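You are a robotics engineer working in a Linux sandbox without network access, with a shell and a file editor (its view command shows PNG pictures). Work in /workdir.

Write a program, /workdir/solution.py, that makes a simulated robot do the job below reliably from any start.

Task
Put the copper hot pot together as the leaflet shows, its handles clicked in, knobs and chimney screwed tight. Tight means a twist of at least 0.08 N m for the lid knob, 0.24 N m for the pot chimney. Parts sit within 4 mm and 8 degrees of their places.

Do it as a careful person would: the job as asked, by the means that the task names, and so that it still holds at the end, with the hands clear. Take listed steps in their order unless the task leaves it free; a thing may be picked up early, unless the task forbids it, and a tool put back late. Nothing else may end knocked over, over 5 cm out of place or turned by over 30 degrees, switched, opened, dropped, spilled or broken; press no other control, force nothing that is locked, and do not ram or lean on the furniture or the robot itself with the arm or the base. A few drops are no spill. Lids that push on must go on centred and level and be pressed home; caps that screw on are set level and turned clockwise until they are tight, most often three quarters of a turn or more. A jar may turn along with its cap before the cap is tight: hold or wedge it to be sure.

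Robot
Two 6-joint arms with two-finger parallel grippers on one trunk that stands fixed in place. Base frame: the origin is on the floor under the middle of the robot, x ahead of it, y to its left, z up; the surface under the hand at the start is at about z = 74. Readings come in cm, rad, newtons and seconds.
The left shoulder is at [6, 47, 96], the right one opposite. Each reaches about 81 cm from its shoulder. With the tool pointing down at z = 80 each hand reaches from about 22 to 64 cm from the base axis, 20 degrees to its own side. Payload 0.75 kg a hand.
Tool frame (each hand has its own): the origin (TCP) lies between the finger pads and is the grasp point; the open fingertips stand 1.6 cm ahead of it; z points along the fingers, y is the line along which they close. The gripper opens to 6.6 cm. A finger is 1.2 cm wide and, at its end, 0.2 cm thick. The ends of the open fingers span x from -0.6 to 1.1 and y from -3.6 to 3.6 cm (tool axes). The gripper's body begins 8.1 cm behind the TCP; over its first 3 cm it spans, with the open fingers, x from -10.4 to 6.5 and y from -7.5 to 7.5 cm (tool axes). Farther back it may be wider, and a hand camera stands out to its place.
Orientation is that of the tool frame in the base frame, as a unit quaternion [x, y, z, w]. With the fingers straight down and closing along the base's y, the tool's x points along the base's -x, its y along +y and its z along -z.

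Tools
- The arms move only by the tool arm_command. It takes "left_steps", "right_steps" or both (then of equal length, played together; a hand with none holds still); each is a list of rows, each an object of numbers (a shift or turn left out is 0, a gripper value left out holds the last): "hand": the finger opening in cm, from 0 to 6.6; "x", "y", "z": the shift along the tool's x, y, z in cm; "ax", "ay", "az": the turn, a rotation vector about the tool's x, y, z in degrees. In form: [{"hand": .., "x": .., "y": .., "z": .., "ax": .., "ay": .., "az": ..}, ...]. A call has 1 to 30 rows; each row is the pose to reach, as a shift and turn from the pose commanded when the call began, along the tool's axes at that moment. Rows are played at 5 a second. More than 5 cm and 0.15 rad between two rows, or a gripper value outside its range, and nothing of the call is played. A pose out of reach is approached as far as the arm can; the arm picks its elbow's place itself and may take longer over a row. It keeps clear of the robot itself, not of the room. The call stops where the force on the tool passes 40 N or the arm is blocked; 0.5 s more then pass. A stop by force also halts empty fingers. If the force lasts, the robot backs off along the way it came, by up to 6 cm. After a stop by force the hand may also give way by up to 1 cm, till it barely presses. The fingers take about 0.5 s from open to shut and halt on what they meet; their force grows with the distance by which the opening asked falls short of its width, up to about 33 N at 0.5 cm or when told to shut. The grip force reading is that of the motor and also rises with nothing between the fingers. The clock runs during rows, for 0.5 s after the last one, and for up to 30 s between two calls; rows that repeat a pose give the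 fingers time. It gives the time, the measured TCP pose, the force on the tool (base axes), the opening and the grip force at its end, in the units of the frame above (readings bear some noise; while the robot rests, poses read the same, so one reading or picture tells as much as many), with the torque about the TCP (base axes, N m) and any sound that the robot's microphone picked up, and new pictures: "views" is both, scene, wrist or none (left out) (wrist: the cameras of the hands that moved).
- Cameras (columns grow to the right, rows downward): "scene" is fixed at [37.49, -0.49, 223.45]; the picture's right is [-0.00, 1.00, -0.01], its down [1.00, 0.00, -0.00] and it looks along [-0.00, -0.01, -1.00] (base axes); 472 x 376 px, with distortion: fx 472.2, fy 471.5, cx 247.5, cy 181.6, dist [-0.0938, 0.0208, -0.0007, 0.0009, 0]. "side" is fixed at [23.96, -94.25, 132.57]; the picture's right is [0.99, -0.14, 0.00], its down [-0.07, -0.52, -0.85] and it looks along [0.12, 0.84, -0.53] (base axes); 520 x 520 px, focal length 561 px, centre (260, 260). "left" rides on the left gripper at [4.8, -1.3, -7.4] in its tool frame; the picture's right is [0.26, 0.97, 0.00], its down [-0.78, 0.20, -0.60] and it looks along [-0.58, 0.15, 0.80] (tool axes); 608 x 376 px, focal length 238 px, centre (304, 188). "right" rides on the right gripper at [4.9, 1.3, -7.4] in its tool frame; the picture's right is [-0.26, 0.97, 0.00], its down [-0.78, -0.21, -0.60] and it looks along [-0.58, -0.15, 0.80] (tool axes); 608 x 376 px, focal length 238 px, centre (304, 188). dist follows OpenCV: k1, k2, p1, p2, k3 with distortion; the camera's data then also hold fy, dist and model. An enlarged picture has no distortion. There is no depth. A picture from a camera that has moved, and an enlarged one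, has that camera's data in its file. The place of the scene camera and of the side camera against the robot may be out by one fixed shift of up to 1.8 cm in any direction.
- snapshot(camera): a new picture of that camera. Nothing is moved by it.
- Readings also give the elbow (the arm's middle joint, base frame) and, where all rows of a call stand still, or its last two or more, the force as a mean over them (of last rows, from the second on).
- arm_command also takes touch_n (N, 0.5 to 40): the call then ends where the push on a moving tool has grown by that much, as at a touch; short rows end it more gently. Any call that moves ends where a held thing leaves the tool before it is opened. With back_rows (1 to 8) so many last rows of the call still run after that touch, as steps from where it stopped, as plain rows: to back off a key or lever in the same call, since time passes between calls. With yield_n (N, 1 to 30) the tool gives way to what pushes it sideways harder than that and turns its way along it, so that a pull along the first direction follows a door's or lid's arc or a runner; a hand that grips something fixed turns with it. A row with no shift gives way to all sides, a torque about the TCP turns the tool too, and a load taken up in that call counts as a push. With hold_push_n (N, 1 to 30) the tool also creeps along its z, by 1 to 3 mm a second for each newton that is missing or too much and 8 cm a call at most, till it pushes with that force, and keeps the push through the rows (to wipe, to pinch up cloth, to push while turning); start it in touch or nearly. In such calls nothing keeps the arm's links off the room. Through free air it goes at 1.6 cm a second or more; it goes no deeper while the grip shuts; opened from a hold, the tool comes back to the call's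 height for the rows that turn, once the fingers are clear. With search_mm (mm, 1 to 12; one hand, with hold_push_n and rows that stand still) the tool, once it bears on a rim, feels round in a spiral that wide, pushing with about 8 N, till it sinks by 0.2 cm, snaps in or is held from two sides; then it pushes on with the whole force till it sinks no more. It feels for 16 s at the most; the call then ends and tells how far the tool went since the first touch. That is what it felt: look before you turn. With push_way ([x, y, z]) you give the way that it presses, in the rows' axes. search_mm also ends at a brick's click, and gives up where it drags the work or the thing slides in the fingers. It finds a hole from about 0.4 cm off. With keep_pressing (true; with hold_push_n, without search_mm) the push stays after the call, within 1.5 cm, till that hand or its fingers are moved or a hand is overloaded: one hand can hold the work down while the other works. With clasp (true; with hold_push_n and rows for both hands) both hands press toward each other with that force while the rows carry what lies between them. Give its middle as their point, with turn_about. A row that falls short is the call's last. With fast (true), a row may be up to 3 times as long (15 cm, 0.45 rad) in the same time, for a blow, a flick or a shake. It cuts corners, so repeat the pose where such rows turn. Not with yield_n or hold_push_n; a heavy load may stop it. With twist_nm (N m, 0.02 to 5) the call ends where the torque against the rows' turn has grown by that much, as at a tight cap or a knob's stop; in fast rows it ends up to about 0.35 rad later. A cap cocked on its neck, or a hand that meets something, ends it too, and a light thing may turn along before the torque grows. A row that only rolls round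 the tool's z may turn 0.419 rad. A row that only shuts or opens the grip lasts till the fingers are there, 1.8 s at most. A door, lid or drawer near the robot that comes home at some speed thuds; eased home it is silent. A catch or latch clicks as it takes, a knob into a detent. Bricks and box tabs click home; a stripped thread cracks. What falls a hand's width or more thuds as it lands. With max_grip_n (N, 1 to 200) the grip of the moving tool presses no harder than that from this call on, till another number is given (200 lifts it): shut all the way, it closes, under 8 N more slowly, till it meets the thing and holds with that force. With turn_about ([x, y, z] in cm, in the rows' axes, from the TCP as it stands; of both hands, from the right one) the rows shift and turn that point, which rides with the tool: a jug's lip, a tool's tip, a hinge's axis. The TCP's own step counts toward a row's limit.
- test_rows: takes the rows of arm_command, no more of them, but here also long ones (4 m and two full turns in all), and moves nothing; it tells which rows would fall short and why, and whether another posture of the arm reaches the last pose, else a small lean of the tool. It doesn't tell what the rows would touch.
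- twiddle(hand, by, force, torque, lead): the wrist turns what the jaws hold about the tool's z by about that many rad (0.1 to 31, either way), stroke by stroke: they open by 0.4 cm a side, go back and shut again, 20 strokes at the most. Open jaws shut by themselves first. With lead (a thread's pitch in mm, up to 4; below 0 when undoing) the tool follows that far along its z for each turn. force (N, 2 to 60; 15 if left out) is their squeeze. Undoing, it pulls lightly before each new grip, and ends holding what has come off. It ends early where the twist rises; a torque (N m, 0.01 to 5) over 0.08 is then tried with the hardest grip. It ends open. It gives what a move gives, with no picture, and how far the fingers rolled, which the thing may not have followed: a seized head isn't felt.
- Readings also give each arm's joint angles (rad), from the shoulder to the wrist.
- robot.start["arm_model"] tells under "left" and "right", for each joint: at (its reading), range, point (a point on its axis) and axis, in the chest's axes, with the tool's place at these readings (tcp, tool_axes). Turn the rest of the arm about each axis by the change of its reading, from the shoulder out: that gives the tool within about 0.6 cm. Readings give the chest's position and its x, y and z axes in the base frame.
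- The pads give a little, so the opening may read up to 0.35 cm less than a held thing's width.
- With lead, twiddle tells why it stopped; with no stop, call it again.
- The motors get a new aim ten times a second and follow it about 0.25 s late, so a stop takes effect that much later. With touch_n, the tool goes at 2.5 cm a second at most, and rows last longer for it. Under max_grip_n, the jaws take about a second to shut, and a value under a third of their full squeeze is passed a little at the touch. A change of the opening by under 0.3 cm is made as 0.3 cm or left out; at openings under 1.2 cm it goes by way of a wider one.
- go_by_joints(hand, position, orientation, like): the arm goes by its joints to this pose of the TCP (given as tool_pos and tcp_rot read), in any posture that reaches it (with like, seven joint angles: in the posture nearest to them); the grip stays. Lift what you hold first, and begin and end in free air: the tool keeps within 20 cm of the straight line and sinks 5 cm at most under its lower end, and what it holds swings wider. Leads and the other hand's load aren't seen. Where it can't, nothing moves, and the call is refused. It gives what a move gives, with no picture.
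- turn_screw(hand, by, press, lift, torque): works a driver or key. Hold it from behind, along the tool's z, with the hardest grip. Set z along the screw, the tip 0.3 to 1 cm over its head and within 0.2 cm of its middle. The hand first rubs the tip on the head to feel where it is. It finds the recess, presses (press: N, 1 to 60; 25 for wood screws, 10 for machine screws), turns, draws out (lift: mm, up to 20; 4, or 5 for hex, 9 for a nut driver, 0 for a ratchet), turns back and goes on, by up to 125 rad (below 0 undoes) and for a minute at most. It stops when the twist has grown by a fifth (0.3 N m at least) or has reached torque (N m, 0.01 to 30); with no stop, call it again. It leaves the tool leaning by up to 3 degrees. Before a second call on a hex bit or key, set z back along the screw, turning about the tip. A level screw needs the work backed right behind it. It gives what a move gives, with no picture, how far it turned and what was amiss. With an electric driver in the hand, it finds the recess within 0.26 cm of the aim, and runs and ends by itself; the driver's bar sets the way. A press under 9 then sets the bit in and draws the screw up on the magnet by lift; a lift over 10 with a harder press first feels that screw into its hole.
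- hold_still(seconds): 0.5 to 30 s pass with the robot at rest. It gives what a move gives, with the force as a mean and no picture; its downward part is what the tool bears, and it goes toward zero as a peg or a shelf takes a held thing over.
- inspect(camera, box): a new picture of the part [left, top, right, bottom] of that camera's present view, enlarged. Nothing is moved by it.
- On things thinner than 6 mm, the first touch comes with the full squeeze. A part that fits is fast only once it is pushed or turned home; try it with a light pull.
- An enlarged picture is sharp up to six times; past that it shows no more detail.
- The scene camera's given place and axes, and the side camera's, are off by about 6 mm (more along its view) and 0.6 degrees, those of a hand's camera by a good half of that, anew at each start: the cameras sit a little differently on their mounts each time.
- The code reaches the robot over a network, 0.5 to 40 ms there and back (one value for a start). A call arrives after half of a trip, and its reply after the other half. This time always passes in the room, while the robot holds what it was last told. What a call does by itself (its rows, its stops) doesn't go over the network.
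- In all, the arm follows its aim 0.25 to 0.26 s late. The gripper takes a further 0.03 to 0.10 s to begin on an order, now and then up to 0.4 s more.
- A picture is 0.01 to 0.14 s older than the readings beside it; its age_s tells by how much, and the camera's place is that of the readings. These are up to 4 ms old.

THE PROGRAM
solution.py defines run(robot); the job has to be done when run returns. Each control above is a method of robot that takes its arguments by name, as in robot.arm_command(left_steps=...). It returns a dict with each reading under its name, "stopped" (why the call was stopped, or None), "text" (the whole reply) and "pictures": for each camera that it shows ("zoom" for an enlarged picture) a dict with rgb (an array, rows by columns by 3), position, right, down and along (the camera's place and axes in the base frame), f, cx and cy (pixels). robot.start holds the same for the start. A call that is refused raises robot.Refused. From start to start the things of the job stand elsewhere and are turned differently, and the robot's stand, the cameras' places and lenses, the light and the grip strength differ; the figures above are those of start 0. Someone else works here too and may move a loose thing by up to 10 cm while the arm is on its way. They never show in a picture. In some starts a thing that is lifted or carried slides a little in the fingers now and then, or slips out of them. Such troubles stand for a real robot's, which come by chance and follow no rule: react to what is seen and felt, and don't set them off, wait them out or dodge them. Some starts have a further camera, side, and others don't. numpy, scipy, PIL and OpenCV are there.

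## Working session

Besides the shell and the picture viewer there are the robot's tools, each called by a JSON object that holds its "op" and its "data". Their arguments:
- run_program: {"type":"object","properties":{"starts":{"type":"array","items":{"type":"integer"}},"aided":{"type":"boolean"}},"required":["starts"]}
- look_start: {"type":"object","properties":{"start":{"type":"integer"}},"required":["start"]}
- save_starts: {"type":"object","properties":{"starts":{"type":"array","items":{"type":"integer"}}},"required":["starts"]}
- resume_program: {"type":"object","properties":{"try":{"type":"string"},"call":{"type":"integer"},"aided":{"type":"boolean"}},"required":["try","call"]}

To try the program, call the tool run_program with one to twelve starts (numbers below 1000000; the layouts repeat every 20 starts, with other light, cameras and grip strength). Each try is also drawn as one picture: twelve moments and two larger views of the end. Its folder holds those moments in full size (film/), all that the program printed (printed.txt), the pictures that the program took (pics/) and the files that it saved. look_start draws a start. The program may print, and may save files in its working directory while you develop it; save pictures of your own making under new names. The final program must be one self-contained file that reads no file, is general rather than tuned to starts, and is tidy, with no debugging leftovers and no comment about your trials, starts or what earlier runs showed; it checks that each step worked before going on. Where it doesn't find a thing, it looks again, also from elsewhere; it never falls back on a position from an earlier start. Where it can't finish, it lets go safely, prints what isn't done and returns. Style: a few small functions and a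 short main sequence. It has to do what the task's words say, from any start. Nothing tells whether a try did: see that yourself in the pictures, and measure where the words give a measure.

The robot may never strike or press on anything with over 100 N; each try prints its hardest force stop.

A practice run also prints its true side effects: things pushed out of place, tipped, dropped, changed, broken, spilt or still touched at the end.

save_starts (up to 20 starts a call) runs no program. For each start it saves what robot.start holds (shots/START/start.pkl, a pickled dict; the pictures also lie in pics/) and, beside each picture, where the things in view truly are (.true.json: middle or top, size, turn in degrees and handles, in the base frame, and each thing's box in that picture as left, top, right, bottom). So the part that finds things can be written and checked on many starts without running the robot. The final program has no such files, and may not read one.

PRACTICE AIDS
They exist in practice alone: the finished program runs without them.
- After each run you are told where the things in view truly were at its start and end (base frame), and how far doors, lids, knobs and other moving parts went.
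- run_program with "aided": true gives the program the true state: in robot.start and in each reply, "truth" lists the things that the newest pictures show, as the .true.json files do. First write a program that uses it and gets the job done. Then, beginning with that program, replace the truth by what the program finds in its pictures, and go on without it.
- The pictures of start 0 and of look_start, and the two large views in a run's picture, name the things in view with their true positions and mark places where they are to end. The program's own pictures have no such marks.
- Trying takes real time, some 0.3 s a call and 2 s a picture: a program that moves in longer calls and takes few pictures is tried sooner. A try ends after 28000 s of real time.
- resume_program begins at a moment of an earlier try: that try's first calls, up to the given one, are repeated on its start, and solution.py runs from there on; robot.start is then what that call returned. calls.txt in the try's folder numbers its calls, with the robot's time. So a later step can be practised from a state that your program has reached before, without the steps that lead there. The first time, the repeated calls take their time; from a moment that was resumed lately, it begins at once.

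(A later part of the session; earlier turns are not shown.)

```bash
cd /workdir; wc -l dev/*.py solution.py; ls runs | tail -20
```

```text
   155 dev/a_geom.py
    52 dev/b_shapes.py
     3 dev/build.py
   150 dev/c_vision.py
   187 dev/d_arm.py
   195 dev/e_world.py
   142 dev/f_survey.py
    57 dev/fake.py
    26 dev/fitp.py
    99 dev/g_plan.py
   193 dev/h_moves.py
    83 dev/hooks.py
   244 dev/i_steps.py
    35 dev/log.py
    27 dev/p_probe3.py
    12 dev/p_zoom.py
    19 dev/plot.py
    21 dev/see.py
     8 dev/sub.py
    14 dev/t1.py
    26 dev/t2.py
    35 dev/t3.py
    14 dev/t4.py
    21 dev/t5.py
    35 dev/t6.py
    23 dev/t7.py
    48 dev/util.py
    10 dev/z_main.py
     7 dev/z_res.py
  1510 solution.py
  3451 total
011_start0
011_start10
011_start16
011_start3
012_start0
012_start10
012_start16
013_start1
013_start12
013_start19
013_start4
014_start1
014_start12
014_start19
014_start4
015_start12
016_start1
016_start12
016_start19
016_start4
```

```bash
cd /workdir/dev; cat a_geom.py b_shapes.py c_vision.py
```

```text
import copy
from collections import namedtuple

import cv2
import numpy as np
from scipy.linalg import block_diag
from scipy.spatial.transform import Rotation

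inv, norm = np.linalg.inv, np.linalg.norm
chance = np.random.default_rng(0)


class Mishap(Exception):
    """Something did not go as expected; the step has to be looked at afresh."""


# ---------------------------------------------------------------- poses (cm, degrees)

def pose(shift=(0, 0, 0), turn=(0, 0, 0)):
    """A rigid motion, or rows of them for rows of shifts and turns."""
    shift, turn = np.broadcast_arrays(shift, turn)
    T = np.tile(np.eye(4), shift.shape[:-1] + (1, 1))
    T[..., :3, :3], T[..., :3, 3] = Rotation.from_rotvec(np.radians(turn)).as_matrix(), shift
    return T


def at(x=0., y=0., z=0., yaw=0.):
    return pose((x, y, z), (0, 0, yaw))


def upright(T, z):
    return at(*T[:2, 3], z, yaw_of(T))


def turn_of(T):
    return np.degrees(Rotation.from_matrix(T[:3, :3]).as_rotvec())


def yaw_of(T):
    return np.degrees(np.arctan2(T[1, 0] - T[0, 1], T[0, 0] + T[1, 1]))


def tilt_of(T):
    return np.degrees(np.arccos(np.clip(T[2, 2], -1, 1)))


def wrap(angle, period=360.):
    return (angle + period / 2) % period - period / 2


def apply(T, points):
    return np.asarray(points, float) @ T[:3, :3].T + T[:3, 3]


def frame_of(axes, origin):
    return pose(origin, Rotation.from_matrix(np.array(axes).T).as_rotvec(degrees=True))


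def gap_between(T, goal):
    """Shifts (cm) and turns (rad) along the world's axes that lead from poses to their goals."""
    turn = goal[..., :3, :3] @ np.swapaxes(T[..., :3, :3], -1, -2)
    return np.concatenate([goal[..., :3, 3] - T[..., :3, 3], Rotation.from_matrix(turn).as_rotvec()], -1)


def adjoint(T):
    """Takes a small motion along and about the axes of T to one along and about those of the world."""
    R = T[:3, :3]
    return np.block([[R, np.radians(np.cross(T[:3, 3], R.T).T)], [np.zeros((3, 3)), R]])


def hand_pose(place, heading=0., pitch=0.):
    """The tool pointing down, its camera looking along heading, and its fingers swung that way by pitch."""
    return at(*place, heading) @ pose(turn=(0, 180 - pitch, 0))


def lattice(*axes):
    return np.stack(np.meshgrid(*axes, indexing="ij"), -1).reshape(-1, len(axes))


def span(half, step):
    n = int(np.ceil(half / step))
    return np.arange(-n, n + 1) * step


# ---------------------------------------------------------------- meshes

def skin(rings, closed=True):
    """Triangles between successive rings of points."""
    m, n = rings.shape[:2]
    i, j = np.mgrid[:m - 1, :n if closed else n - 1].reshape(2, -1)
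    a, b = i * n + j, i * n + (j + 1) % n
    return rings.reshape(-1, 3), np.r_[np.c_[a, b, b + n], np.c_[a, b + n, a + n]]


def lathe(profile, n=40, arc=None, spread=(0, 0)):
    """Turns (radius, height) points about z; spread pulls the quarters apart to a rounded rectangle."""
    angle = np.radians(np.linspace(*arc, n) if arc else (np.arange(n) + .5) * 360 / n)
    way = np.c_[np.cos(angle), np.sin(angle)]
    rings = [np.c_[max(r, 1e-3) * way + np.sign(way) * spread, np.full(n, z)] for r, z in profile]
    return skin(np.array(rings), closed=not arc)


def loft(*outlines):
    """Closed body through convex outlines of equal length."""
    rings = np.array(outlines, float)
    ends = [1e-3 * ring + .999 * ring.mean(0) for ring in rings[[0, -1]]]
    return skin(np.array([ends[0], *rings, ends[1]]))


def plate(outline, y0, y1):
    return loft(*[[(x, y, z) for x, z in outline] for y in (y0, y1)])


def box(x0, x1, y0, y1, z0, z1):
    return plate([(x0, z0), (x1, z0), (x1, z1), (x0, z1)], y0, y1)


def wire(path, radius, n=20):
    """Round bar along a path of (x, z) points."""
    path = np.array([(x, 0, z) for x, z in path])
    along = np.gradient(path, np.r_[0, np.cumsum(norm(np.diff(path, axis=0), axis=1))], axis=0)
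    side = np.cross(along / norm(along, axis=1, keepdims=True), (0, 1, 0))
    angle = np.arange(n)[:, None] * 2 * np.pi / n
    return loft(*(path[:, None] + radius * (side[:, None] * np.cos(angle) + np.sin(angle) * (0, 1, 0))))


def put(piece, T):
    return apply(T, piece[0]), piece[1]


class Shape:
    """A mesh with its edges; those that are creases or outlines show in pictures."""

    def __init__(self, *pieces):
        first = np.cumsum([0] + [len(v) for v, _ in pieces])
        self.points = np.vstack([v for v, _ in pieces])
        self.faces = np.vstack([f + k for (_, f), k in zip(pieces, first)])
        a, b, c = self.points[self.faces.T]
        normal = np.cross(b - a, c - a)
        normal /= norm(normal, axis=1, keepdims=True) + 1e-15
        sides = np.sort(self.faces[:, [0, 1, 1, 2, 2, 0]].reshape(-1, 2), axis=1)
        self.edges, one = np.unique(sides, axis=0, return_index=True)
        other = len(sides) - 1 - np.unique(sides[::-1], axis=0, return_index=True)[1]
        self.normals = normal[one // 3], normal[other // 3]
        self.crease = (one == other) | ((self.normals[0] * self.normals[1]).sum(1) < .93)
        a, b = self.points[self.edges.T]
        cloud = np.vstack([a + share * (b - a) for share in np.linspace(0, 1, 9)])
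        self.cloud = cloud[np.unique(np.round(cloud / .8), axis=0, return_index=True)[1]]
        self.middle = (self.points.min(0) + self.points.max(0)) / 2
        self.radius = norm(self.points - self.middle, axis=1).max()

    def lines(self, eye):
        sight = self.points[self.edges[:, 0]] - eye
        one, other = [(n * sight).sum(1) for n in self.normals]
        return self.edges[self.crease | (one * other < 0)]


# ---------------------------------------------------------------- the kit (each shape stands on z = 0)

def pot_shape():
    """The handles lie along x; the door faces -y."""
    pieces = [lathe([(0, 0), (7.98, 0), (7.98, .4), (7.78, .6), (0, .6)], 64),
              lathe([(5.38, .6), (5.38, 2.95)], arc=(-58, 238)),
              lathe([(5.38, 2.95), (5.38, 5.05), (7.58, 5.56), (9.64, 7.46), (9.94, 11.15), (10.35, 11.15),
                     (10.35, 11.9), (10.09, 11.9), (10.09, 11.48), (9.59, 11.48), (9.19, 7.5), (7.65, 5.95),
                     (3.68, 5.95), (3.68, 13.03), (3.03, 13.03), (3.03, 14.5), (2.76, 14.5), (2.76, 8.38),
                     (2.14, 8.38), (2.14, 8.1)], 64)]
    socket = lathe([(.8, 9.6), (.8, 10.96), (.5, 10.96), (.38, 10.85), (.38, 9.6)], 24)
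    for s in (1, -1):
        pieces += [box(s * 2.32, s * 2.57, -5.95, 3.6, .6, 1.1), box(s * 9.8, s * 12.25, -3.09, 3.09, 9.17, 9.6),
                   box(s * 9.14, s * 10.3, -.27, .27, 11.48, 12.38), *[put(socket, at(s * 11.43, y)) for y in (2.2, -2.2)]]
        ribs = box(3.6, 4.5, s * .19, s * .43, 5.95, 10.4), box(8.6, 9.5, s * .19, s * .43, 8, 10.47)
        pieces += [put(rib, at(yaw=yaw)) for rib in ribs for yaw in (45, 135, 225, 315)]
    return Shape(*pieces)


def finger_pieces(gap):
    """Blades and knuckles of the two fingers, in the tool's frame."""
    def slab(*levels):
        return loft(*[[(a, .168 - .101 * z, z), (b, .168 - .101 * z, z), (b, y, z), (a, y, z)] for a, b, y, z in levels])

    pieces = [slab((-.13, .85, .16, 1.6), (-2.47, 2.11, 3.03, -4.8)), slab((-2.47, 2.11, 3.03, -4.8), (-2, 2.3, 3, -7.4)),
              put(lathe([(0, .7), (1, .7), (1, 2.7), (0, 2.7)], 24), pose((1.82, 0, -5.03), (-90, 0, 0)))]
    return [((v + (0, gap / 2, 0)) * (1, s, 1), f) for v, f in pieces for s in (1, -1)]


BEND = [(2.2, 0), (2.2, 1)] + [(.93 + 1.27 * np.cos(a), 3.98 + 1.27 * np.sin(a)) for a in np.linspace(0, np.pi / 2, 7)]
SHAPES = {
    "pot": pot_shape(),
    "tray": Shape(lathe([(1.4, 0), (1.4, .84), (1.15, .84), (.9, .4)], 32, spread=(15.54, 14.55))),
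    "pan": Shape(put(loft(*lathe([(.45, 0), (.55, .1), (.55, 1.43)], 24, spread=(1.65, 3.77))[0].reshape(3, -1, 3)), at(0, 3.68)),
                 box(-.81, .81, -8, -.64, 0, .29), put(lathe([(.8, .29), (.8, 2.98), (.6, 3.19), (0, 3.19)], 24), at(0, -7.17))),
    "grate": Shape(lathe([(1.8, 0), (2.6, 0), (2.6, .43), (1.8, .43), (1.8, 0)]),
                   lathe([(.48, .43), (.48, 8.04), (.33, 8.19), (0, 8.19)], 24),
                   *[put(box(-1.82, 1.82, -.3, .3, 0, .43), at(yaw=yaw)) for yaw in (0, 60, 120)]),
    "charcoal": Shape(lathe([(0, 0), (2.05, 0), (2.05, 7.5), (0, 7.5)], 6), lathe([(.58, 7.5), (.58, 7.51)], 24)),
    "divider": Shape(plate([(-2.7, 0), (.7, 0), (2.7, 1.95), (2.7, 5.1), (-2.7, 5.1)], -.13, .13)),
    "handle": Shape(wire(BEND + [(-x, z) for x, z in BEND[::-1]], .39)),
    "lid": Shape(lathe([(9.96, 0), (9.96, .2), (5.53, 1.26), (3.9, 1.63), (3.21, 1.6), (3.21, 1.4), (9.96, 0)], arc=(-177.7, -2.3)),
                 put(lathe([(1.01, .8), (1.01, 1.5), (.28, 1.5), (.28, 2.97), (.18, 3.07), (0, 3.07)], 24), at(0, -6.46))),
    "knob": Shape(lathe([(0, 0), (.98, 0), (.98, 1.05), (1.38, 1.45), (1.38, 2.22), (.9, 2.58), (0, 2.58)], 32)),
    "chimney": Shape(lathe([(3.2, 0), (3.68, 0), (3.68, .36), (3.45, .36), (3.43, 1.5), (2.53, 4.9), (2.53, 6.33),
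                            (2.08, 6.33), (2.08, 7.35), (1.85, 7.35), (1.85, 5), (3.2, 1.5), (3.2, 0)])),
    "pipe": Shape(lathe([(2.28, 0), (2.53, 0), (2.53, 4.98), (2.28, 4.98), (2.28, 0)])),
    "cap": Shape(lathe([(0, 0), (2.03, 0), (2.03, .75), (2.78, .75), (2.78, .88), (1.19, 1.4), (.55, 1.47), (.55, 2),
                        (.88, 2.18), (.88, 3.17), (.59, 3.38), (0, 3.38)])),
}


# ---------------------------------------------------------------- pictures

def camera_of(picture):
    return frame_of([picture[k] for k in ("right", "down", "along")], picture["position"])


class View:
    """A picture with its colour gradients; eye is the camera that took it."""

    def __init__(self, picture, eye):
        self.rgb, self.eye = np.ascontiguousarray(picture["rgb"], np.uint8), eye
        self.f, self.centre = picture["f"], np.array([picture["cx"], picture["cy"]]) - .5
        self.size = np.array(self.rgb.shape[1::-1])
        if "dist" in picture:
            lens = [np.array([[self.f, 0, self.centre[0]], [0, fy, self.centre[1]], [0, 0, 1]])
                    for fy in (picture["fy"], self.f)]
            self.rgb = cv2.undistort(self.rgb, lens[0], np.array(picture["dist"], float), None, lens[1])
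        self.light = cv2.GaussianBlur(np.log(self.rgb.astype(np.float32) + 25), (0, 0), 1.)
        self.dx, self.dy = [cv2.Sobel(self.light, cv2.CV_32F, *d, scale=1 / 8) for d in ((1, 0), (0, 1))]
        self.grain, self.fields = max(float(np.median(norm(self.dx, axis=2))), .002), {}

    @property
    def camera(self):
        return self.eye.pose

    def pixels(self, local):
        return self.f * local[..., :2] / np.maximum(local[..., 2:], .1) + self.centre.astype(local.dtype)

    def project(self, points):
        return self.pixels(apply(inv(self.camera), points))

    def hidden(self, local, solids):
        """Which points (camera frame) lie behind a face of the solids."""
        uv, covered = self.pixels(local).astype(np.float32), np.zeros(len(local), bool)
        for corners in solids if len(local) else ():
            corners = corners[(corners[..., 2].min(1) > .3) & (corners[..., 2].min(1) < local[:, 2].max())]
            flat = self.pixels(corners)
            low, high = flat.min(1).astype(np.float32), flat.max(1).astype(np.float32)
            near = np.flatnonzero(((low < uv.max(0)) & (high > uv.min(0))).all(1))
            left = np.flatnonzero(~covered)
            u, v = uv[left, :1], uv[left, 1:]
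            i, k = np.nonzero((u > low[near, 0]) & (u < high[near, 0]) & (v > low[near, 1]) & (v < high[near, 1]))
            i, k = left[i], near[k]
            d = flat[k] - uv[i, None]
            share = d[:, [1, 2, 0], 0] * d[:, [2, 0, 1], 1] - d[:, [1, 2, 0], 1] * d[:, [2, 0, 1], 0]
            share /= share.sum(1, keepdims=True) + 1e-12
            nearness = (share / corners[k, :, 2]).sum(1)
            covered[i[(share > 1e-6).all(1) & (nearness * (local[i, 2] - .06) > 1)]] = True
        return covered

    def solid(self, shape, T):
        return apply(inv(self.camera) @ T, shape.points)[shape.faces]

    def outline(self, shape, T, solids, spacing=5.):
        """Visible points on a shape's lines, each with a second one a little farther along, in the shape's frame."""
        seen = inv(self.camera) @ T
        lines = shape.points[shape.lines(inv(seen)[:3, 3])]
        lines = lines[apply(seen, lines)[..., 2].min(1) > 1]
        length = np.minimum(norm(np.diff(self.pixels(apply(seen, lines)), axis=1)[:, 0], axis=1), 1000)
        total = np.r_[0, np.cumsum(length)]
        places = np.arange(spacing / 2, total[-1], spacing)
        k = np.searchsorted(total, places) - 1
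        along = lines[k, 1] - lines[k, 0]
        points = lines[k, 0] + along * ((places - total[k]) / length[k])[:, None]
        marks = np.stack([points, points + .05 * along / norm(along, axis=1, keepdims=True)], 1)
        uv = self.pixels(apply(seen, points))
        marks = marks[((uv > 4) & (uv < self.size - 5)).all(1)]
        return marks[~self.hidden(apply(seen, marks[:, 0]), solids)]

    def trace(self, marks):
        """The pixels of marks (camera frame), and the normals of their lines there."""
        uv = self.pixels(marks)
        along = uv[..., 1, :] - uv[..., 0, :]
        normal = np.stack([-along[..., 1], along[..., 0]], -1)
        return uv[..., 0, :], normal / (np.hypot(normal[..., :1], normal[..., 1:]) + 1e-9)

    def edges_across(self, uv, normal, reach):
        """The clearest picture edges along each normal: their offsets and their strengths (0 to 1)."""
        steps = np.arange(-reach - 1, reach + 2)
        along = normal[:, ::-1] * (1, -1)
        gx = gy = 0
        for side in (-2, 0, 2):
            grid = ((uv + side * along)[:, None] + steps[:, None] * normal[:, None]).astype(np.float32)
            gx = gx + cv2.remap(self.dx, grid, None, cv2.INTER_LINEAR) / 3
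            gy = gy + cv2.remap(self.dy, grid, None, cv2.INTER_LINEAR) / 3
        across, aslant = [norm(gx * w[:, :1, None] + gy * w[:, 1:, None], axis=2) for w in (normal, along)]
        before, here, after = across[:, :-2], across[:, 1:-1], across[:, 2:]
        height = np.where((here > before) & (here >= after), np.maximum(here - 2 * aslant[:, 1:-1], 0), 0)
        offset = steps[1:-1] + np.clip((after - before) / (2 * np.maximum(2 * here - before - after, 1e-9)), -.5, .5)
        best = np.argsort(-height, axis=1)[:, :2 + reach // 2]
        height = np.take_along_axis(height, best, 1) / self.grain
        return np.take_along_axis(offset, best, 1), height ** 2 / (height ** 2 + 9) * (height / (height + 6)) ** .5

    def field(self, blur):
        """The way that the picture's edges run near each pixel, as the cosine and sine of twice its angle."""
        if blur not in self.fields:
            xx, yy, xy = (self.dx ** 2).sum(2), (self.dy ** 2).sum(2), (self.dx * self.dy).sum(2)
            field = np.dstack([xx - yy, 2 * xy]) / (xx + yy + (4 * self.grain) ** 2)[..., None]
            field = cv2.GaussianBlur(field, (0, 0), blur) * max(1., .7 * blur)
            field /= np.maximum(1, norm(field, axis=2, keepdims=True))
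            self.fields[blur] = np.pad(field, ((1, 1), (1, 1), (0, 0)))
        return self.fields[blur]

    def agreement(self, marks, poses, blur=1., most=300):
        """How well the marks' lines meet picture edges (up to 1), for each of these poses of their frame."""
        if len(marks) < 6:
            return np.zeros(len(poses))
        marks, scores = marks[::len(marks) // most + 1].reshape(-1, 3).astype(np.float32), []
        seen = (inv(self.camera) @ poses).astype(np.float32)
        for batch in np.array_split(seen, len(seen) * len(marks) // 100000 + 1):
            local = marks @ batch[:, :3, :3].transpose(0, 2, 1) + batch[:, None, :3, 3]
            uv, normal = self.trace(local.reshape(len(batch), -1, 2, 3))
            u, v = [np.clip(uv[..., k] + 1.5, 0, self.size[k] + 1).astype(int) for k in (0, 1)]
            field, nx, ny = self.field(blur)[v, u], normal[..., 0], normal[..., 1]
            scores.append((field[..., 0] * (nx * nx - ny * ny) + 2 * field[..., 1] * nx * ny).mean(1))
        return np.concatenate(scores)

    def search(self, marks, T, doubt, count, caution=.003):
        """The motion in the frame of T, within its doubt (a covariance), that lays the marks best on the picture."""
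        root, best = np.linalg.cholesky(doubt), np.zeros((1, 6))
        for share, blur in ((1.2, 5.), (.4, 3.), (.2, 2.), (.08, 1.)):
            tries = np.r_[best, best[chance.integers(len(best), size=count)] + share * chance.normal(size=(count, 6))]
            steps = tries @ root.T
            cost = (caution * tries ** 2 + .1 * np.maximum(abs(tries) - 3, 0)).sum(1)
            score = self.agreement(marks, T @ pose(steps[:, :3], steps[:, 3:]), blur) - cost
            best = tries[np.argsort(-score)[:count // 50]]
        return root @ best[0]

    def evidence(self, marks, T, reach):
        """For each mark: how it moves across its line with a motion in the frame of T, and the edges near it."""
        seen = inv(self.camera) @ T
        local = apply(seen, marks)
        uv, normal = self.trace(local)
        depth = np.maximum(local[:, 0, 2:], .5)
        pull = np.c_[normal, -(normal * local[:, 0, :2]).sum(1, keepdims=True) / depth] * self.f / depth @ seen[:3, :3]
        return np.c_[pull, np.radians(np.cross(marks[:, 0], pull))], *self.edges_across(uv, normal, reach)


def settle(J, offsets, strength, known, guess, widths):
    """Least squares in which each point takes the edges near it, more and more narrowly."""
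    x = np.zeros(J.shape[1])
    for width in widths:
        liking = strength * np.exp(-.5 * ((offsets - (J @ x)[:, None]) / width) ** 2)
        total = liking.sum(1) + 1e-9
        weight = total / (total + .25) / (4 * width) ** 2
        information = J.T @ (J * weight[:, None]) + known
        x = np.linalg.solve(information, J.T @ (weight * (liking * offsets).sum(1) / total) + known @ guess)
    return x, information
```

```bash
cd /workdir/dev; cat d_arm.py e_world.py
```

```text
# ---------------------------------------------------------------- the arms

JOINTS = [0, 1, 3, 4, 5, 6]
LEVER = np.array([1, 1, 1, 10, 10, 10.])
STIFFNESS = np.array([43, 265, 227, 78, 37, 10.4])
# A joint rests off its aim (mrad) by its sag, and trails it by its friction; both grow with the reach of the
# upper arm, the forearm and the hand (columns: constant, then per cm of each).
SAG = np.array([[0, 0, 0, 0], [.08, .523, .464, .266], [.04, 0, .256, -.084], [0, 0, 0, 0], [-.57, 0, 0, .274], [0, 0, 0, 0]])
DRAG = np.array([[3.2, 0, 0, 0], [8.4, .28, .2, .13], [7.3, 0, 0, 0], [1.6, 0, 0, 0], [2.5, 0, 0, .03], [3, 0, 0, 0]])
STIR = np.array([1.4, 1.3, 3, .5, 1.7, 1]) / 1000


class Arm:
    """An arm with its soft joints; errors holds those of its joint angles, of its foot's place and of its tool."""

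    def __init__(self, robot, side):
        self.robot, self.side = robot, side
        start, model = robot.start, robot.start["arm_model"][side]
        chest = frame_of(start["chest axes"], start["chest position"])
        self.zero, self.pivots = np.array(model["at"])[JOINTS], apply(chest, model["point"])[JOINTS]
        axes = np.array(model["axis"])[JOINTS] @ chest[:3, :3].T
        self.axes, self.home = axes / norm(axes, axis=1, keepdims=True), chest @ frame_of(model["tool_axes"], model["tcp"])
        self.shoulder, self.mount = self.pivots[1], inv(self.home) @ camera_of(start["pictures"][side])
        self.errors, self.carrier, self.q = np.zeros(15), None, self.zero
        self.aim, self.in_step, self.clicked = self.zero, False, False
        self.note(start)

    def chain(self, q):
        """Tool poses, Jacobians and joint places for rows of joint angles, as the robot reckons them."""
        q = np.atleast_2d(q)
        turn, shift, axes, places = np.eye(3)[None], np.zeros((len(q), 3)), [], []
        for axis, pivot, angle in zip(self.axes, self.pivots, (q - self.zero).T):
            places.append(turn @ pivot + shift)
            turn = turn @ Rotation.from_rotvec(angle[:, None] * axis).as_matrix()
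            shift = places[-1] - turn @ pivot
            axes.append(turn @ axis)
        T = np.tile(np.eye(4), (len(q), 1, 1))
        T[:, :3, :3], T[:, :3, 3] = turn, shift
        T, axes, places = T @ self.home, np.stack(axes, 1), np.stack(places, 1)
        return T, np.concatenate([np.cross(axes, T[:, None, :3, 3] - places), axes], 2).transpose(0, 2, 1), places

    def true_chain(self, q):
        T, J, places = self.chain(q + np.radians(self.errors[:6]))
        return pose(self.errors[6:9]) @ T @ pose(self.errors[9:12], self.errors[12:]), J, places + self.errors[6:9]

    @property
    def pose(self):
        return self.true_chain(self.q)[0][0]

    def slopes(self):
        """How the tool moves with each of the errors."""
        T, J, places = [a[0] for a in self.true_chain(self.q)]
        return np.c_[np.r_[np.radians(np.cross(places, J[3:].T).T), J[3:]], np.eye(6, 3), adjoint(T)]

    def amend(self, step):
        self.errors = self.errors + step

    def solve(self, goals, q, chain=None, rounds=12, damping=.02):
        """Joint angles near q for rows of poses, and by how much they miss them."""
        q = np.atleast_2d(q) + np.zeros((len(goals), 6))
        for _ in range(rounds):
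            T, J, _ = (chain or self.true_chain)(q)
            miss, J = gap_between(T, goals) * LEVER, J * LEVER[:, None]
            back = J.transpose(0, 2, 1)
            step = np.linalg.solve(back @ J + damping ** 2 * np.eye(6), back @ miss[..., None])[..., 0]
            q = q + step / np.maximum(1, abs(step[:, :5]).max(1, keepdims=True) / .4)
            q[:, 2] = np.maximum(q[:, 2], .3)
        return q, norm(miss, axis=1)

    def postures(self, goals):
        """The usual posture (elbow up, hand hanging) for rows of poses, and by how much it misses them."""
        out = goals[:, :2, 3] - 20 * goals[:, :2, 2] - self.shoulder[:2]
        then = self.pivots[4, :2] - self.shoulder[:2]
        swing = wrap(np.arctan2(out[:, 1], out[:, 0]) - np.arctan2(then[1], then[0]), 2 * np.pi)
        q = np.tile([self.zero[0], .4, 1.6, 0, 1.1, 0], (len(goals), 1))
        q[:, 0] += swing * self.axes[0, 2]
        hand = np.swapaxes(self.true_chain(q)[0][:, :3, :3], 1, 2) @ goals[:, :3, :3]
        q[:, 5] = np.arctan2(hand[:, 1, 0] - hand[:, 0, 1], hand[:, 0, 0] + hand[:, 1, 1]) * np.sign(self.axes[5] @ self.home[:3, 2])
        q, miss = self.solve(goals, q, rounds=12, damping=.3)
        q[:, 5] = wrap(q[:, 5], 2 * np.pi)
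        return q, miss

    def strain(self, goals):
        """How awkward these poses are: a stretched elbow, a straight wrist, or a joint near its end."""
        q, miss = self.postures(goals)
        over = lambda excess: np.maximum(excess, 0)
        return (100 * over(miss - .02) + 12 * over(1.25 - q[:, 2]) ** 2 + 25 * over(.65 - q[:, 4]) ** 2
                + 30 * over(abs(q[:, 5]) - 2.6) ** 2 + 30 * over(q[:, 4] - 1.9) ** 2 + 30 * over(q[:, 2] - 2.7) ** 2)

    def note(self, reply):
        """Takes in the readings of a reply."""
        read = lambda name: np.array(reply[f"{self.side}_{name}"])
        T = pose(read("tool_pos"), Rotation.from_quat(read("tcp_rot")).as_rotvec(degrees=True))
        self.q = self.solve(T[None], read("joint angles")[JOINTS], self.chain, 3, .5)[0][0]
        self.gap, self.force, self.torque = float(read("finger_gap")), read("ft_force"), read("torque")

    def note_camera(self, picture):
        self.q = self.solve((camera_of(picture) @ inv(self.mount))[None], self.q, self.chain, 3, .5)[0][0]

    def lag(self, q, way, push):
        """How far the joints stay off their aims while they turn these ways (-1 to 1) and the tool pushes (N)."""
        T, J, places = self.chain(q)
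        outward = np.cross(J[:, 3:, 1], (0, 0, 1))
        stations = np.stack([places[:, 1], places[:, 2], places[:, 4], T[:, :3, 3]], 1)
        reach = np.c_[np.ones(len(q)), (np.diff(stations, axis=1) * outward[:, None]).sum(2)]
        bent = (np.array(push)[:, None] * J[:, :3]).sum(1) / 100 / STIFFNESS
        return (reach @ SAG.T - way * (reach @ DRAG.T)) / 1000 - bent

    def call(self, control, **arguments):
        """After a stop, or a control that moves by itself, the commanded pose is known only roughly."""
        reply = getattr(self.robot, control)(**arguments)
        self.note(reply)
        self.clicked = self.clicked or any(sound in reply["text"] for sound in ("click", "snap"))
        if reply["stopped"] or control == "twiddle":
            self.aim, self.in_step = self.at_ease(), False
        return reply

    def at_ease(self):
        """The joint aims that hold the arm where it is, with no push."""
        return self.q - self.lag(self.q[None], 0, (0, 0, 0))[0]

    def swing_to(self, aim):
        """Goes by the joints through free air, which also makes the commanded pose known."""
        T = self.chain(aim)[0][0]
        self.aim, self.in_step = aim, True
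        self.call("go_by_joints", hand=self.side, position=T[:3, 3].tolist(),
                  orientation=Rotation.from_matrix(T[:3, :3]).as_quat().tolist(), like=np.insert(aim, 2, 0).tolist())

    def play(self, aims, rest=0, hand=None, **options):
        """Sends joint aims as rows."""
        aims = np.vstack([aims] + [aims[-1]] * rest)
        for part in np.split(aims, range(30, len(aims), 30)):
            rows = [dict(zip(("x", "y", "z", "ax", "ay", "az", "hand"), [*D[:3, 3].tolist(), *turn_of(D).tolist()]
                             + [hand] * (hand is not None))) for D in inv(self.chain(self.aim)[0]) @ self.chain(part)[0]]
            self.aim = part[-1]
            reply = self.call("arm_command", **{self.side + "_steps": rows}, **options)
            if reply["stopped"]:
                raise Mishap(f"the {self.side} arm stopped: {reply['stopped']}")
        return reply

    def follow(self, path, speed, rest=2, push=(0, 0, 0), **options):
        """Runs along rows of joint angles at a speed in cm/s, with each joint's aim ahead by its lag."""
        way = np.clip(np.diff(np.vstack([self.q, path]), axis=0) * len(path) / STIR, -1, 1)
        aims = np.vstack([self.aim, path - self.lag(path, way, push)])
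        sent, meant = [gap_between(T[:-1], T[1:]) for T in (self.chain(aims)[0], self.chain(np.vstack([self.q, path]))[0])]
        rows = np.max([norm(sent[:, :3], axis=1) / 4.3, norm(sent[:, 3:], axis=1) / .13, norm(meant[:, :3], axis=1) * 5 / speed], 0)
        rows = np.r_[0, np.cumsum(rows + 1e-9)]
        times = np.linspace(0, rows[-1], int(rows[-1]) + 2)[1:]
        return self.play(np.array([np.interp(times, rows, a) for a in aims.T]).T, rest, **options)

    def line(self, q, end, count=12, level=True):
        """Joint angles between two postures that keep the tool on a straight line, and what it holds level."""
        share = np.linspace(0, 1, count + 1)[:, None]
        path = q + share * (end - q)
        poses = self.true_chain(path)[0]
        poses[:, :3, 3] = poses[0, :3, 3] + share * (poses[-1, :3, 3] - poses[0, :3, 3])
        if level:
            yaw = np.unwrap([yaw_of(T) for T in poses @ inv(poses[0])], period=360)[-1]
            turns = pose(turn=share * (0, 0, yaw)) @ pose(turn=share * turn_of(at(yaw=-yaw) @ poses[-1] @ inv(poses[0])))
            poses[:, :3, :3] = (turns @ poses[0])[:, :3, :3]
        return self.solve(poses[1:], path[1:], rounds=8, damping=.5)[0]

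    def move(self, *goals, speed=18., **options):
        """Goes through the poses on straight lines."""
        q, path = self.q, []
        for goal in goals:
            near = norm(gap_between(self.true_chain(q)[0][0], goal) * LEVER) < 4
            end, miss = self.solve(goal[None], q, rounds=5, damping=.3) if near else self.postures(goal[None])
            if miss[0] > 1:
                raise Mishap(f"a pose is out of the {self.side} arm's reach")
            path.append(self.line(q, end[0]))
            q = end[0]
        return self.follow(np.vstack(path), speed, **options)

    def reach(self, goal, point=(0, 0, 0), within=.1, speed=10., tries=4, **options):
        """Goes to a pose and corrects till a point of the tool is there, sideways most of all."""
        for _ in range(tries):
            self.move(goal, speed=speed, **options)
            miss = norm((apply(goal, point) - apply(self.pose, point)) * (1, 1, .4))
            if miss < within:
                break
        return miss

    def grip(self, gap, rest=2, **options):
        self.play(self.aim[None], rest, float(gap), **options)


# ---------------------------------------------------------------- what is known of the room

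TABLE, TRAY = 74., 74.4
GRAIN = np.array([.012, .012, .012, .08, .08, .08])
WOBBLE = np.array([.03, .03, .03, .12, .12, .1])


class Thing:
    """A shape (or a camera) whose pose is known in the frame of what carries it."""

    def __init__(self, kind, local, carrier=None):
        self.kind, self.shape, self.local, self.carrier = kind, SHAPES.get(kind), local, carrier
        self.placed = self.confirmed = False

    @property
    def pose(self):
        return self.carrier.pose @ self.local if self.carrier else self.local

    def slopes(self):
        return adjoint(self.pose)

    def amend(self, step):
        self.local = self.local @ pose(step[:3], step[3:])


class World:
    """The arms, cameras and things, with one covariance for all their errors (a Kalman filter)."""

    def __init__(self, robot):
        self.robot, self.slots, self.doubt, self.things = robot, {}, np.zeros((0, 0)), []
        self.arms = self.left, self.right = Arm(robot, "left"), Arm(robot, "right")
        self.lenses = {name: (one["f"], (one["cx"], one["cy"]), np.array(one["rgb"].shape[1::-1]))
                       for name, one in robot.start["pictures"].items()}
        self.overhead = self.add(Thing("camera", camera_of(robot.start["pictures"]["scene"])), [1.2, 1.2, 1.4, .5, .5, .5])
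        for arm in self.arms:
            self.add(arm, [.9, .5, .6, 2.5, 1.8, 1.8, .6, .3, .2, .08, .08, .1, .3, .3, .5])
            arm.eye = self.add(Thing("camera", arm.mount, arm), [.25, .25, .35, .3, .3, .3])
            arm.fingers, arm.last_look = self.add(Thing("fingers", np.eye(4), arm), np.zeros(6)), arm.q

    def add(self, member, spread):
        self.slots[member] = np.arange(len(spread)) + len(self.doubt)
        self.doubt = np.pad(self.doubt, (0, len(spread)))
        self.blur(member, spread)
        if getattr(member, "shape", None):
            self.things.append(member)
        return member

    def blur(self, member, spread, frame=None):
        """Adds doubt along and about a member's own axes, or those of a frame."""
        k, root = self.slots[member][-len(spread):], np.diag(spread)
        if frame is not None:
            root = adjoint(inv(member.pose) @ frame) @ root
        self.doubt[np.ix_(k, k)] += root @ root.T

    def hand_over(self, thing, carrier, T, spread, frame=None):
        """The thing is now at T on a new carrier (None is the table)."""
        thing.carrier, thing.local = carrier, inv(carrier.pose) @ T if carrier else T
        self.doubt[self.slots[thing]] = self.doubt[:, self.slots[thing]] = 0
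        self.blur(thing, spread, frame)

    def flip(self, thing):
        """A thing turns out to stand half a turn round."""
        k, signs = self.slots[thing], np.array([-1, -1, 1, -1, -1, 1])
        thing.local = thing.local @ at(yaw=180)
        self.doubt[k] *= signs[:, None]
        self.doubt[:, k] *= signs

    def other(self, arm):
        return self.left if arm is self.right else self.right

    def all(self, kind):
        return [thing for thing in self.things if thing.kind == kind]

    def family(self, thing):
        """A thing and all that rests on it."""
        return [thing] + [kin for child in self.things if child.carrier is thing for kin in self.family(child)]

    def slopes(self, thing, eye):
        """How a thing moves, in its own frame and as seen by a camera, with each of the errors."""
        slopes = np.zeros((6, len(self.doubt)))
        for member, sign in ((thing, 1), (eye, -1)):
            while member:
                slopes[:, self.slots[member]] += sign * member.slopes()
                member = member.carrier
        return adjoint(inv(thing.pose)) @ slopes

    def gain(self, things, eye):
        slopes = np.vstack([self.slopes(thing, eye) for thing in things])
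        doubt = slopes @ self.doubt @ slopes.T + np.diag(np.tile(GRAIN ** 2, len(things)))
        return slopes, doubt, self.doubt @ slopes.T @ inv(doubt)

    def amend(self, step):
        for member, k in self.slots.items():
            member.amend(step[k])

    def outlines(self, view, things, most=350):
        """The visible marks of those of the things that show."""
        arm = view.eye.carrier
        if arm:
            arm.fingers.shape = Shape(*finger_pieces(arm.gap))
        solids = [view.solid(thing.shape, thing.pose) for thing in ([arm.fingers] if arm else []) + self.things]
        marks = {thing: view.outline(thing.shape, thing.pose, solids, 6. if thing.shape.radius > 9 else 4.) for thing in things}
        if arm and arm.fingers in marks:
            marks[arm.fingers] = marks[arm.fingers][marks[arm.fingers][:, 0, 2] > -3.3]
        return {thing: m[::len(m) // most + 1] for thing, m in marks.items() if len(m) >= 8}

    def marks_of(self, view, leader, group):
        """The visible marks of a group of things, in the frame of one of them."""
        marks = [apply(inv(leader.pose) @ thing.pose, m) for thing, m in self.outlines(view, group).items()]
        return np.vstack(marks + [np.zeros((0, 2, 3))])

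    def spot(self, view, thing, spreads, frame):
        """How well a thing shows in a picture. Where it shows badly, and well after a motion in a frame within
        one of the spreads, it is taken to have moved."""
        marks, inner = self.marks_of(view, thing, self.family(thing)), inv(frame) @ thing.pose
        if len(marks) < 20:
            return 1.
        marks, doubt = apply(inner, marks), adjoint(inner) @ self.gain([thing], view.eye)[1] @ adjoint(inner).T

        def best_within(spread, count):
            motion = view.search(marks, frame, doubt + np.diag(spread) ** 2, count, .008)
            T = frame @ pose(motion[:3], motion[3:])
            return view.agreement(marks, T[None])[0], T @ inner

        best = near = best_within(np.zeros(6), 600)[0]
        mark('spot', kind=thing.kind, near=near, count=len(marks))
        for spread, bad, good in zip(spreads, (.45, .2), (.4, .5)):
            score, T = best_within(spread, 3000) if best < bad else (0, None)
            if score > max(best + .15, good):
                mark('spot', kind=thing.kind, far=score, motion=gap_between(thing.pose, T) * (1, 1, 1, 57, 57, 57))
                best, thing.local = score, thing.local @ inv(thing.pose) @ T
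                self.blur(thing, np.multiply(spread, .5), frame)
        return best

    def scan_yaw(self, view, thing, half):
        """Finds how a nearly round thing is turned, from those of its lines that move when it turns."""
        start, tries, found = thing.local, pose(turn=span(15, 1.)[:, None] * (0, 0, 1)), []
        for yaw in span(half - 15, 30):
            thing.local = start @ at(yaw=yaw)
            marks = self.marks_of(view, thing, self.family(thing))
            pull = abs(view.evidence(marks, thing.pose, 2)[0][:, 5])
            score = view.agreement(marks[pull > .25 * np.percentile(pull, 97)], thing.pose @ tries, 1.5)
            found.append((score.max(), thing.local @ tries[score.argmax()]))
        thing.local = max(found, key=lambda one: one[0])[1]
        mark('yaw', by=yaw_of(inv(start) @ thing.local), scores=np.array([one[0] for one in found]))

    def refine(self, view, things, sought=(), reaches=(6, 3, 3)):
        """Fits the things to a picture, after a search for each (leader, followers, count) of sought.

        Returns how well each one agrees with the picture."""
        total = np.zeros(len(self.doubt))
        for leader, group, count in sought:
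            _, doubt, gain = self.gain([leader], view.eye)
            step = gain @ view.search(self.marks_of(view, leader, group), leader.pose, doubt, count)
            self.amend(step)
            total += step
        marks = self.outlines(view, things)
        for reach in reaches if marks else ():
            slopes, doubt, gain = self.gain(marks, view.eye)
            J, offsets, strength = zip(*[view.evidence(m, thing.pose, reach) for thing, m in marks.items()])
            motion, information = settle(block_diag(*J), np.vstack(offsets), np.vstack(strength), inv(doubt),
                                         -slopes @ total, np.geomspace(reach / 2, max(.7, reach / 6), 8))
            step = gain @ (motion + slopes @ total) - total
            self.amend(step)
            total += step
        if marks:
            self.doubt -= gain @ (doubt - inv(information)) @ gain.T
            self.doubt = (self.doubt + self.doubt.T) / 2
        return {thing: view.agreement(m, thing.pose[None])[0] for thing, m in marks.items()}

    def picture(self, name, eye, points):
        """A new picture; if points are given, an enlarged one of the part that shows them."""
        if points is None:
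            return self.robot.snapshot(camera=name)["pictures"][name]
        (f, centre, full), local = self.lenses[name], apply(inv(eye.pose), points)
        uv = f * local[:, :2] / np.maximum(local[:, 2:], 1) + centre
        size = full * min(1, (np.ptp(uv, axis=0) / full).max())
        corner = np.clip((uv.min(0) + uv.max(0) - size) / 2, 0, full - size)
        return self.robot.inspect(camera=name, box=np.r_[corner, corner + size].astype(int).tolist())["pictures"]["zoom"]

    def hand_view(self, arm, about=None):
        """The picture of a hand's camera, or an enlarged one of the 15 cm about a point."""
        ends = None if about is None else about + np.outer((-7.5, 7.5), arm.eye.pose[:3, 0])
        picture = self.picture(arm.side, arm.eye, ends)
        arm.note_camera(picture)
        self.blur(arm, WOBBLE * min(1.5, .3 + 3 * norm(arm.q - arm.last_look) ** .5))
        arm.last_look = arm.q
        return View(picture, arm.eye)

    def overhead_view(self, T=None, half=(0, 0)):
        """The scene camera's picture, or an enlarged one of a rectangle about T."""
        corners = None if T is None else apply(T, lattice([-half[0], half[0]], [-half[1], half[1]], [0, 6]))
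        return View(self.picture("scene", self.overhead, corners), self.overhead)
```

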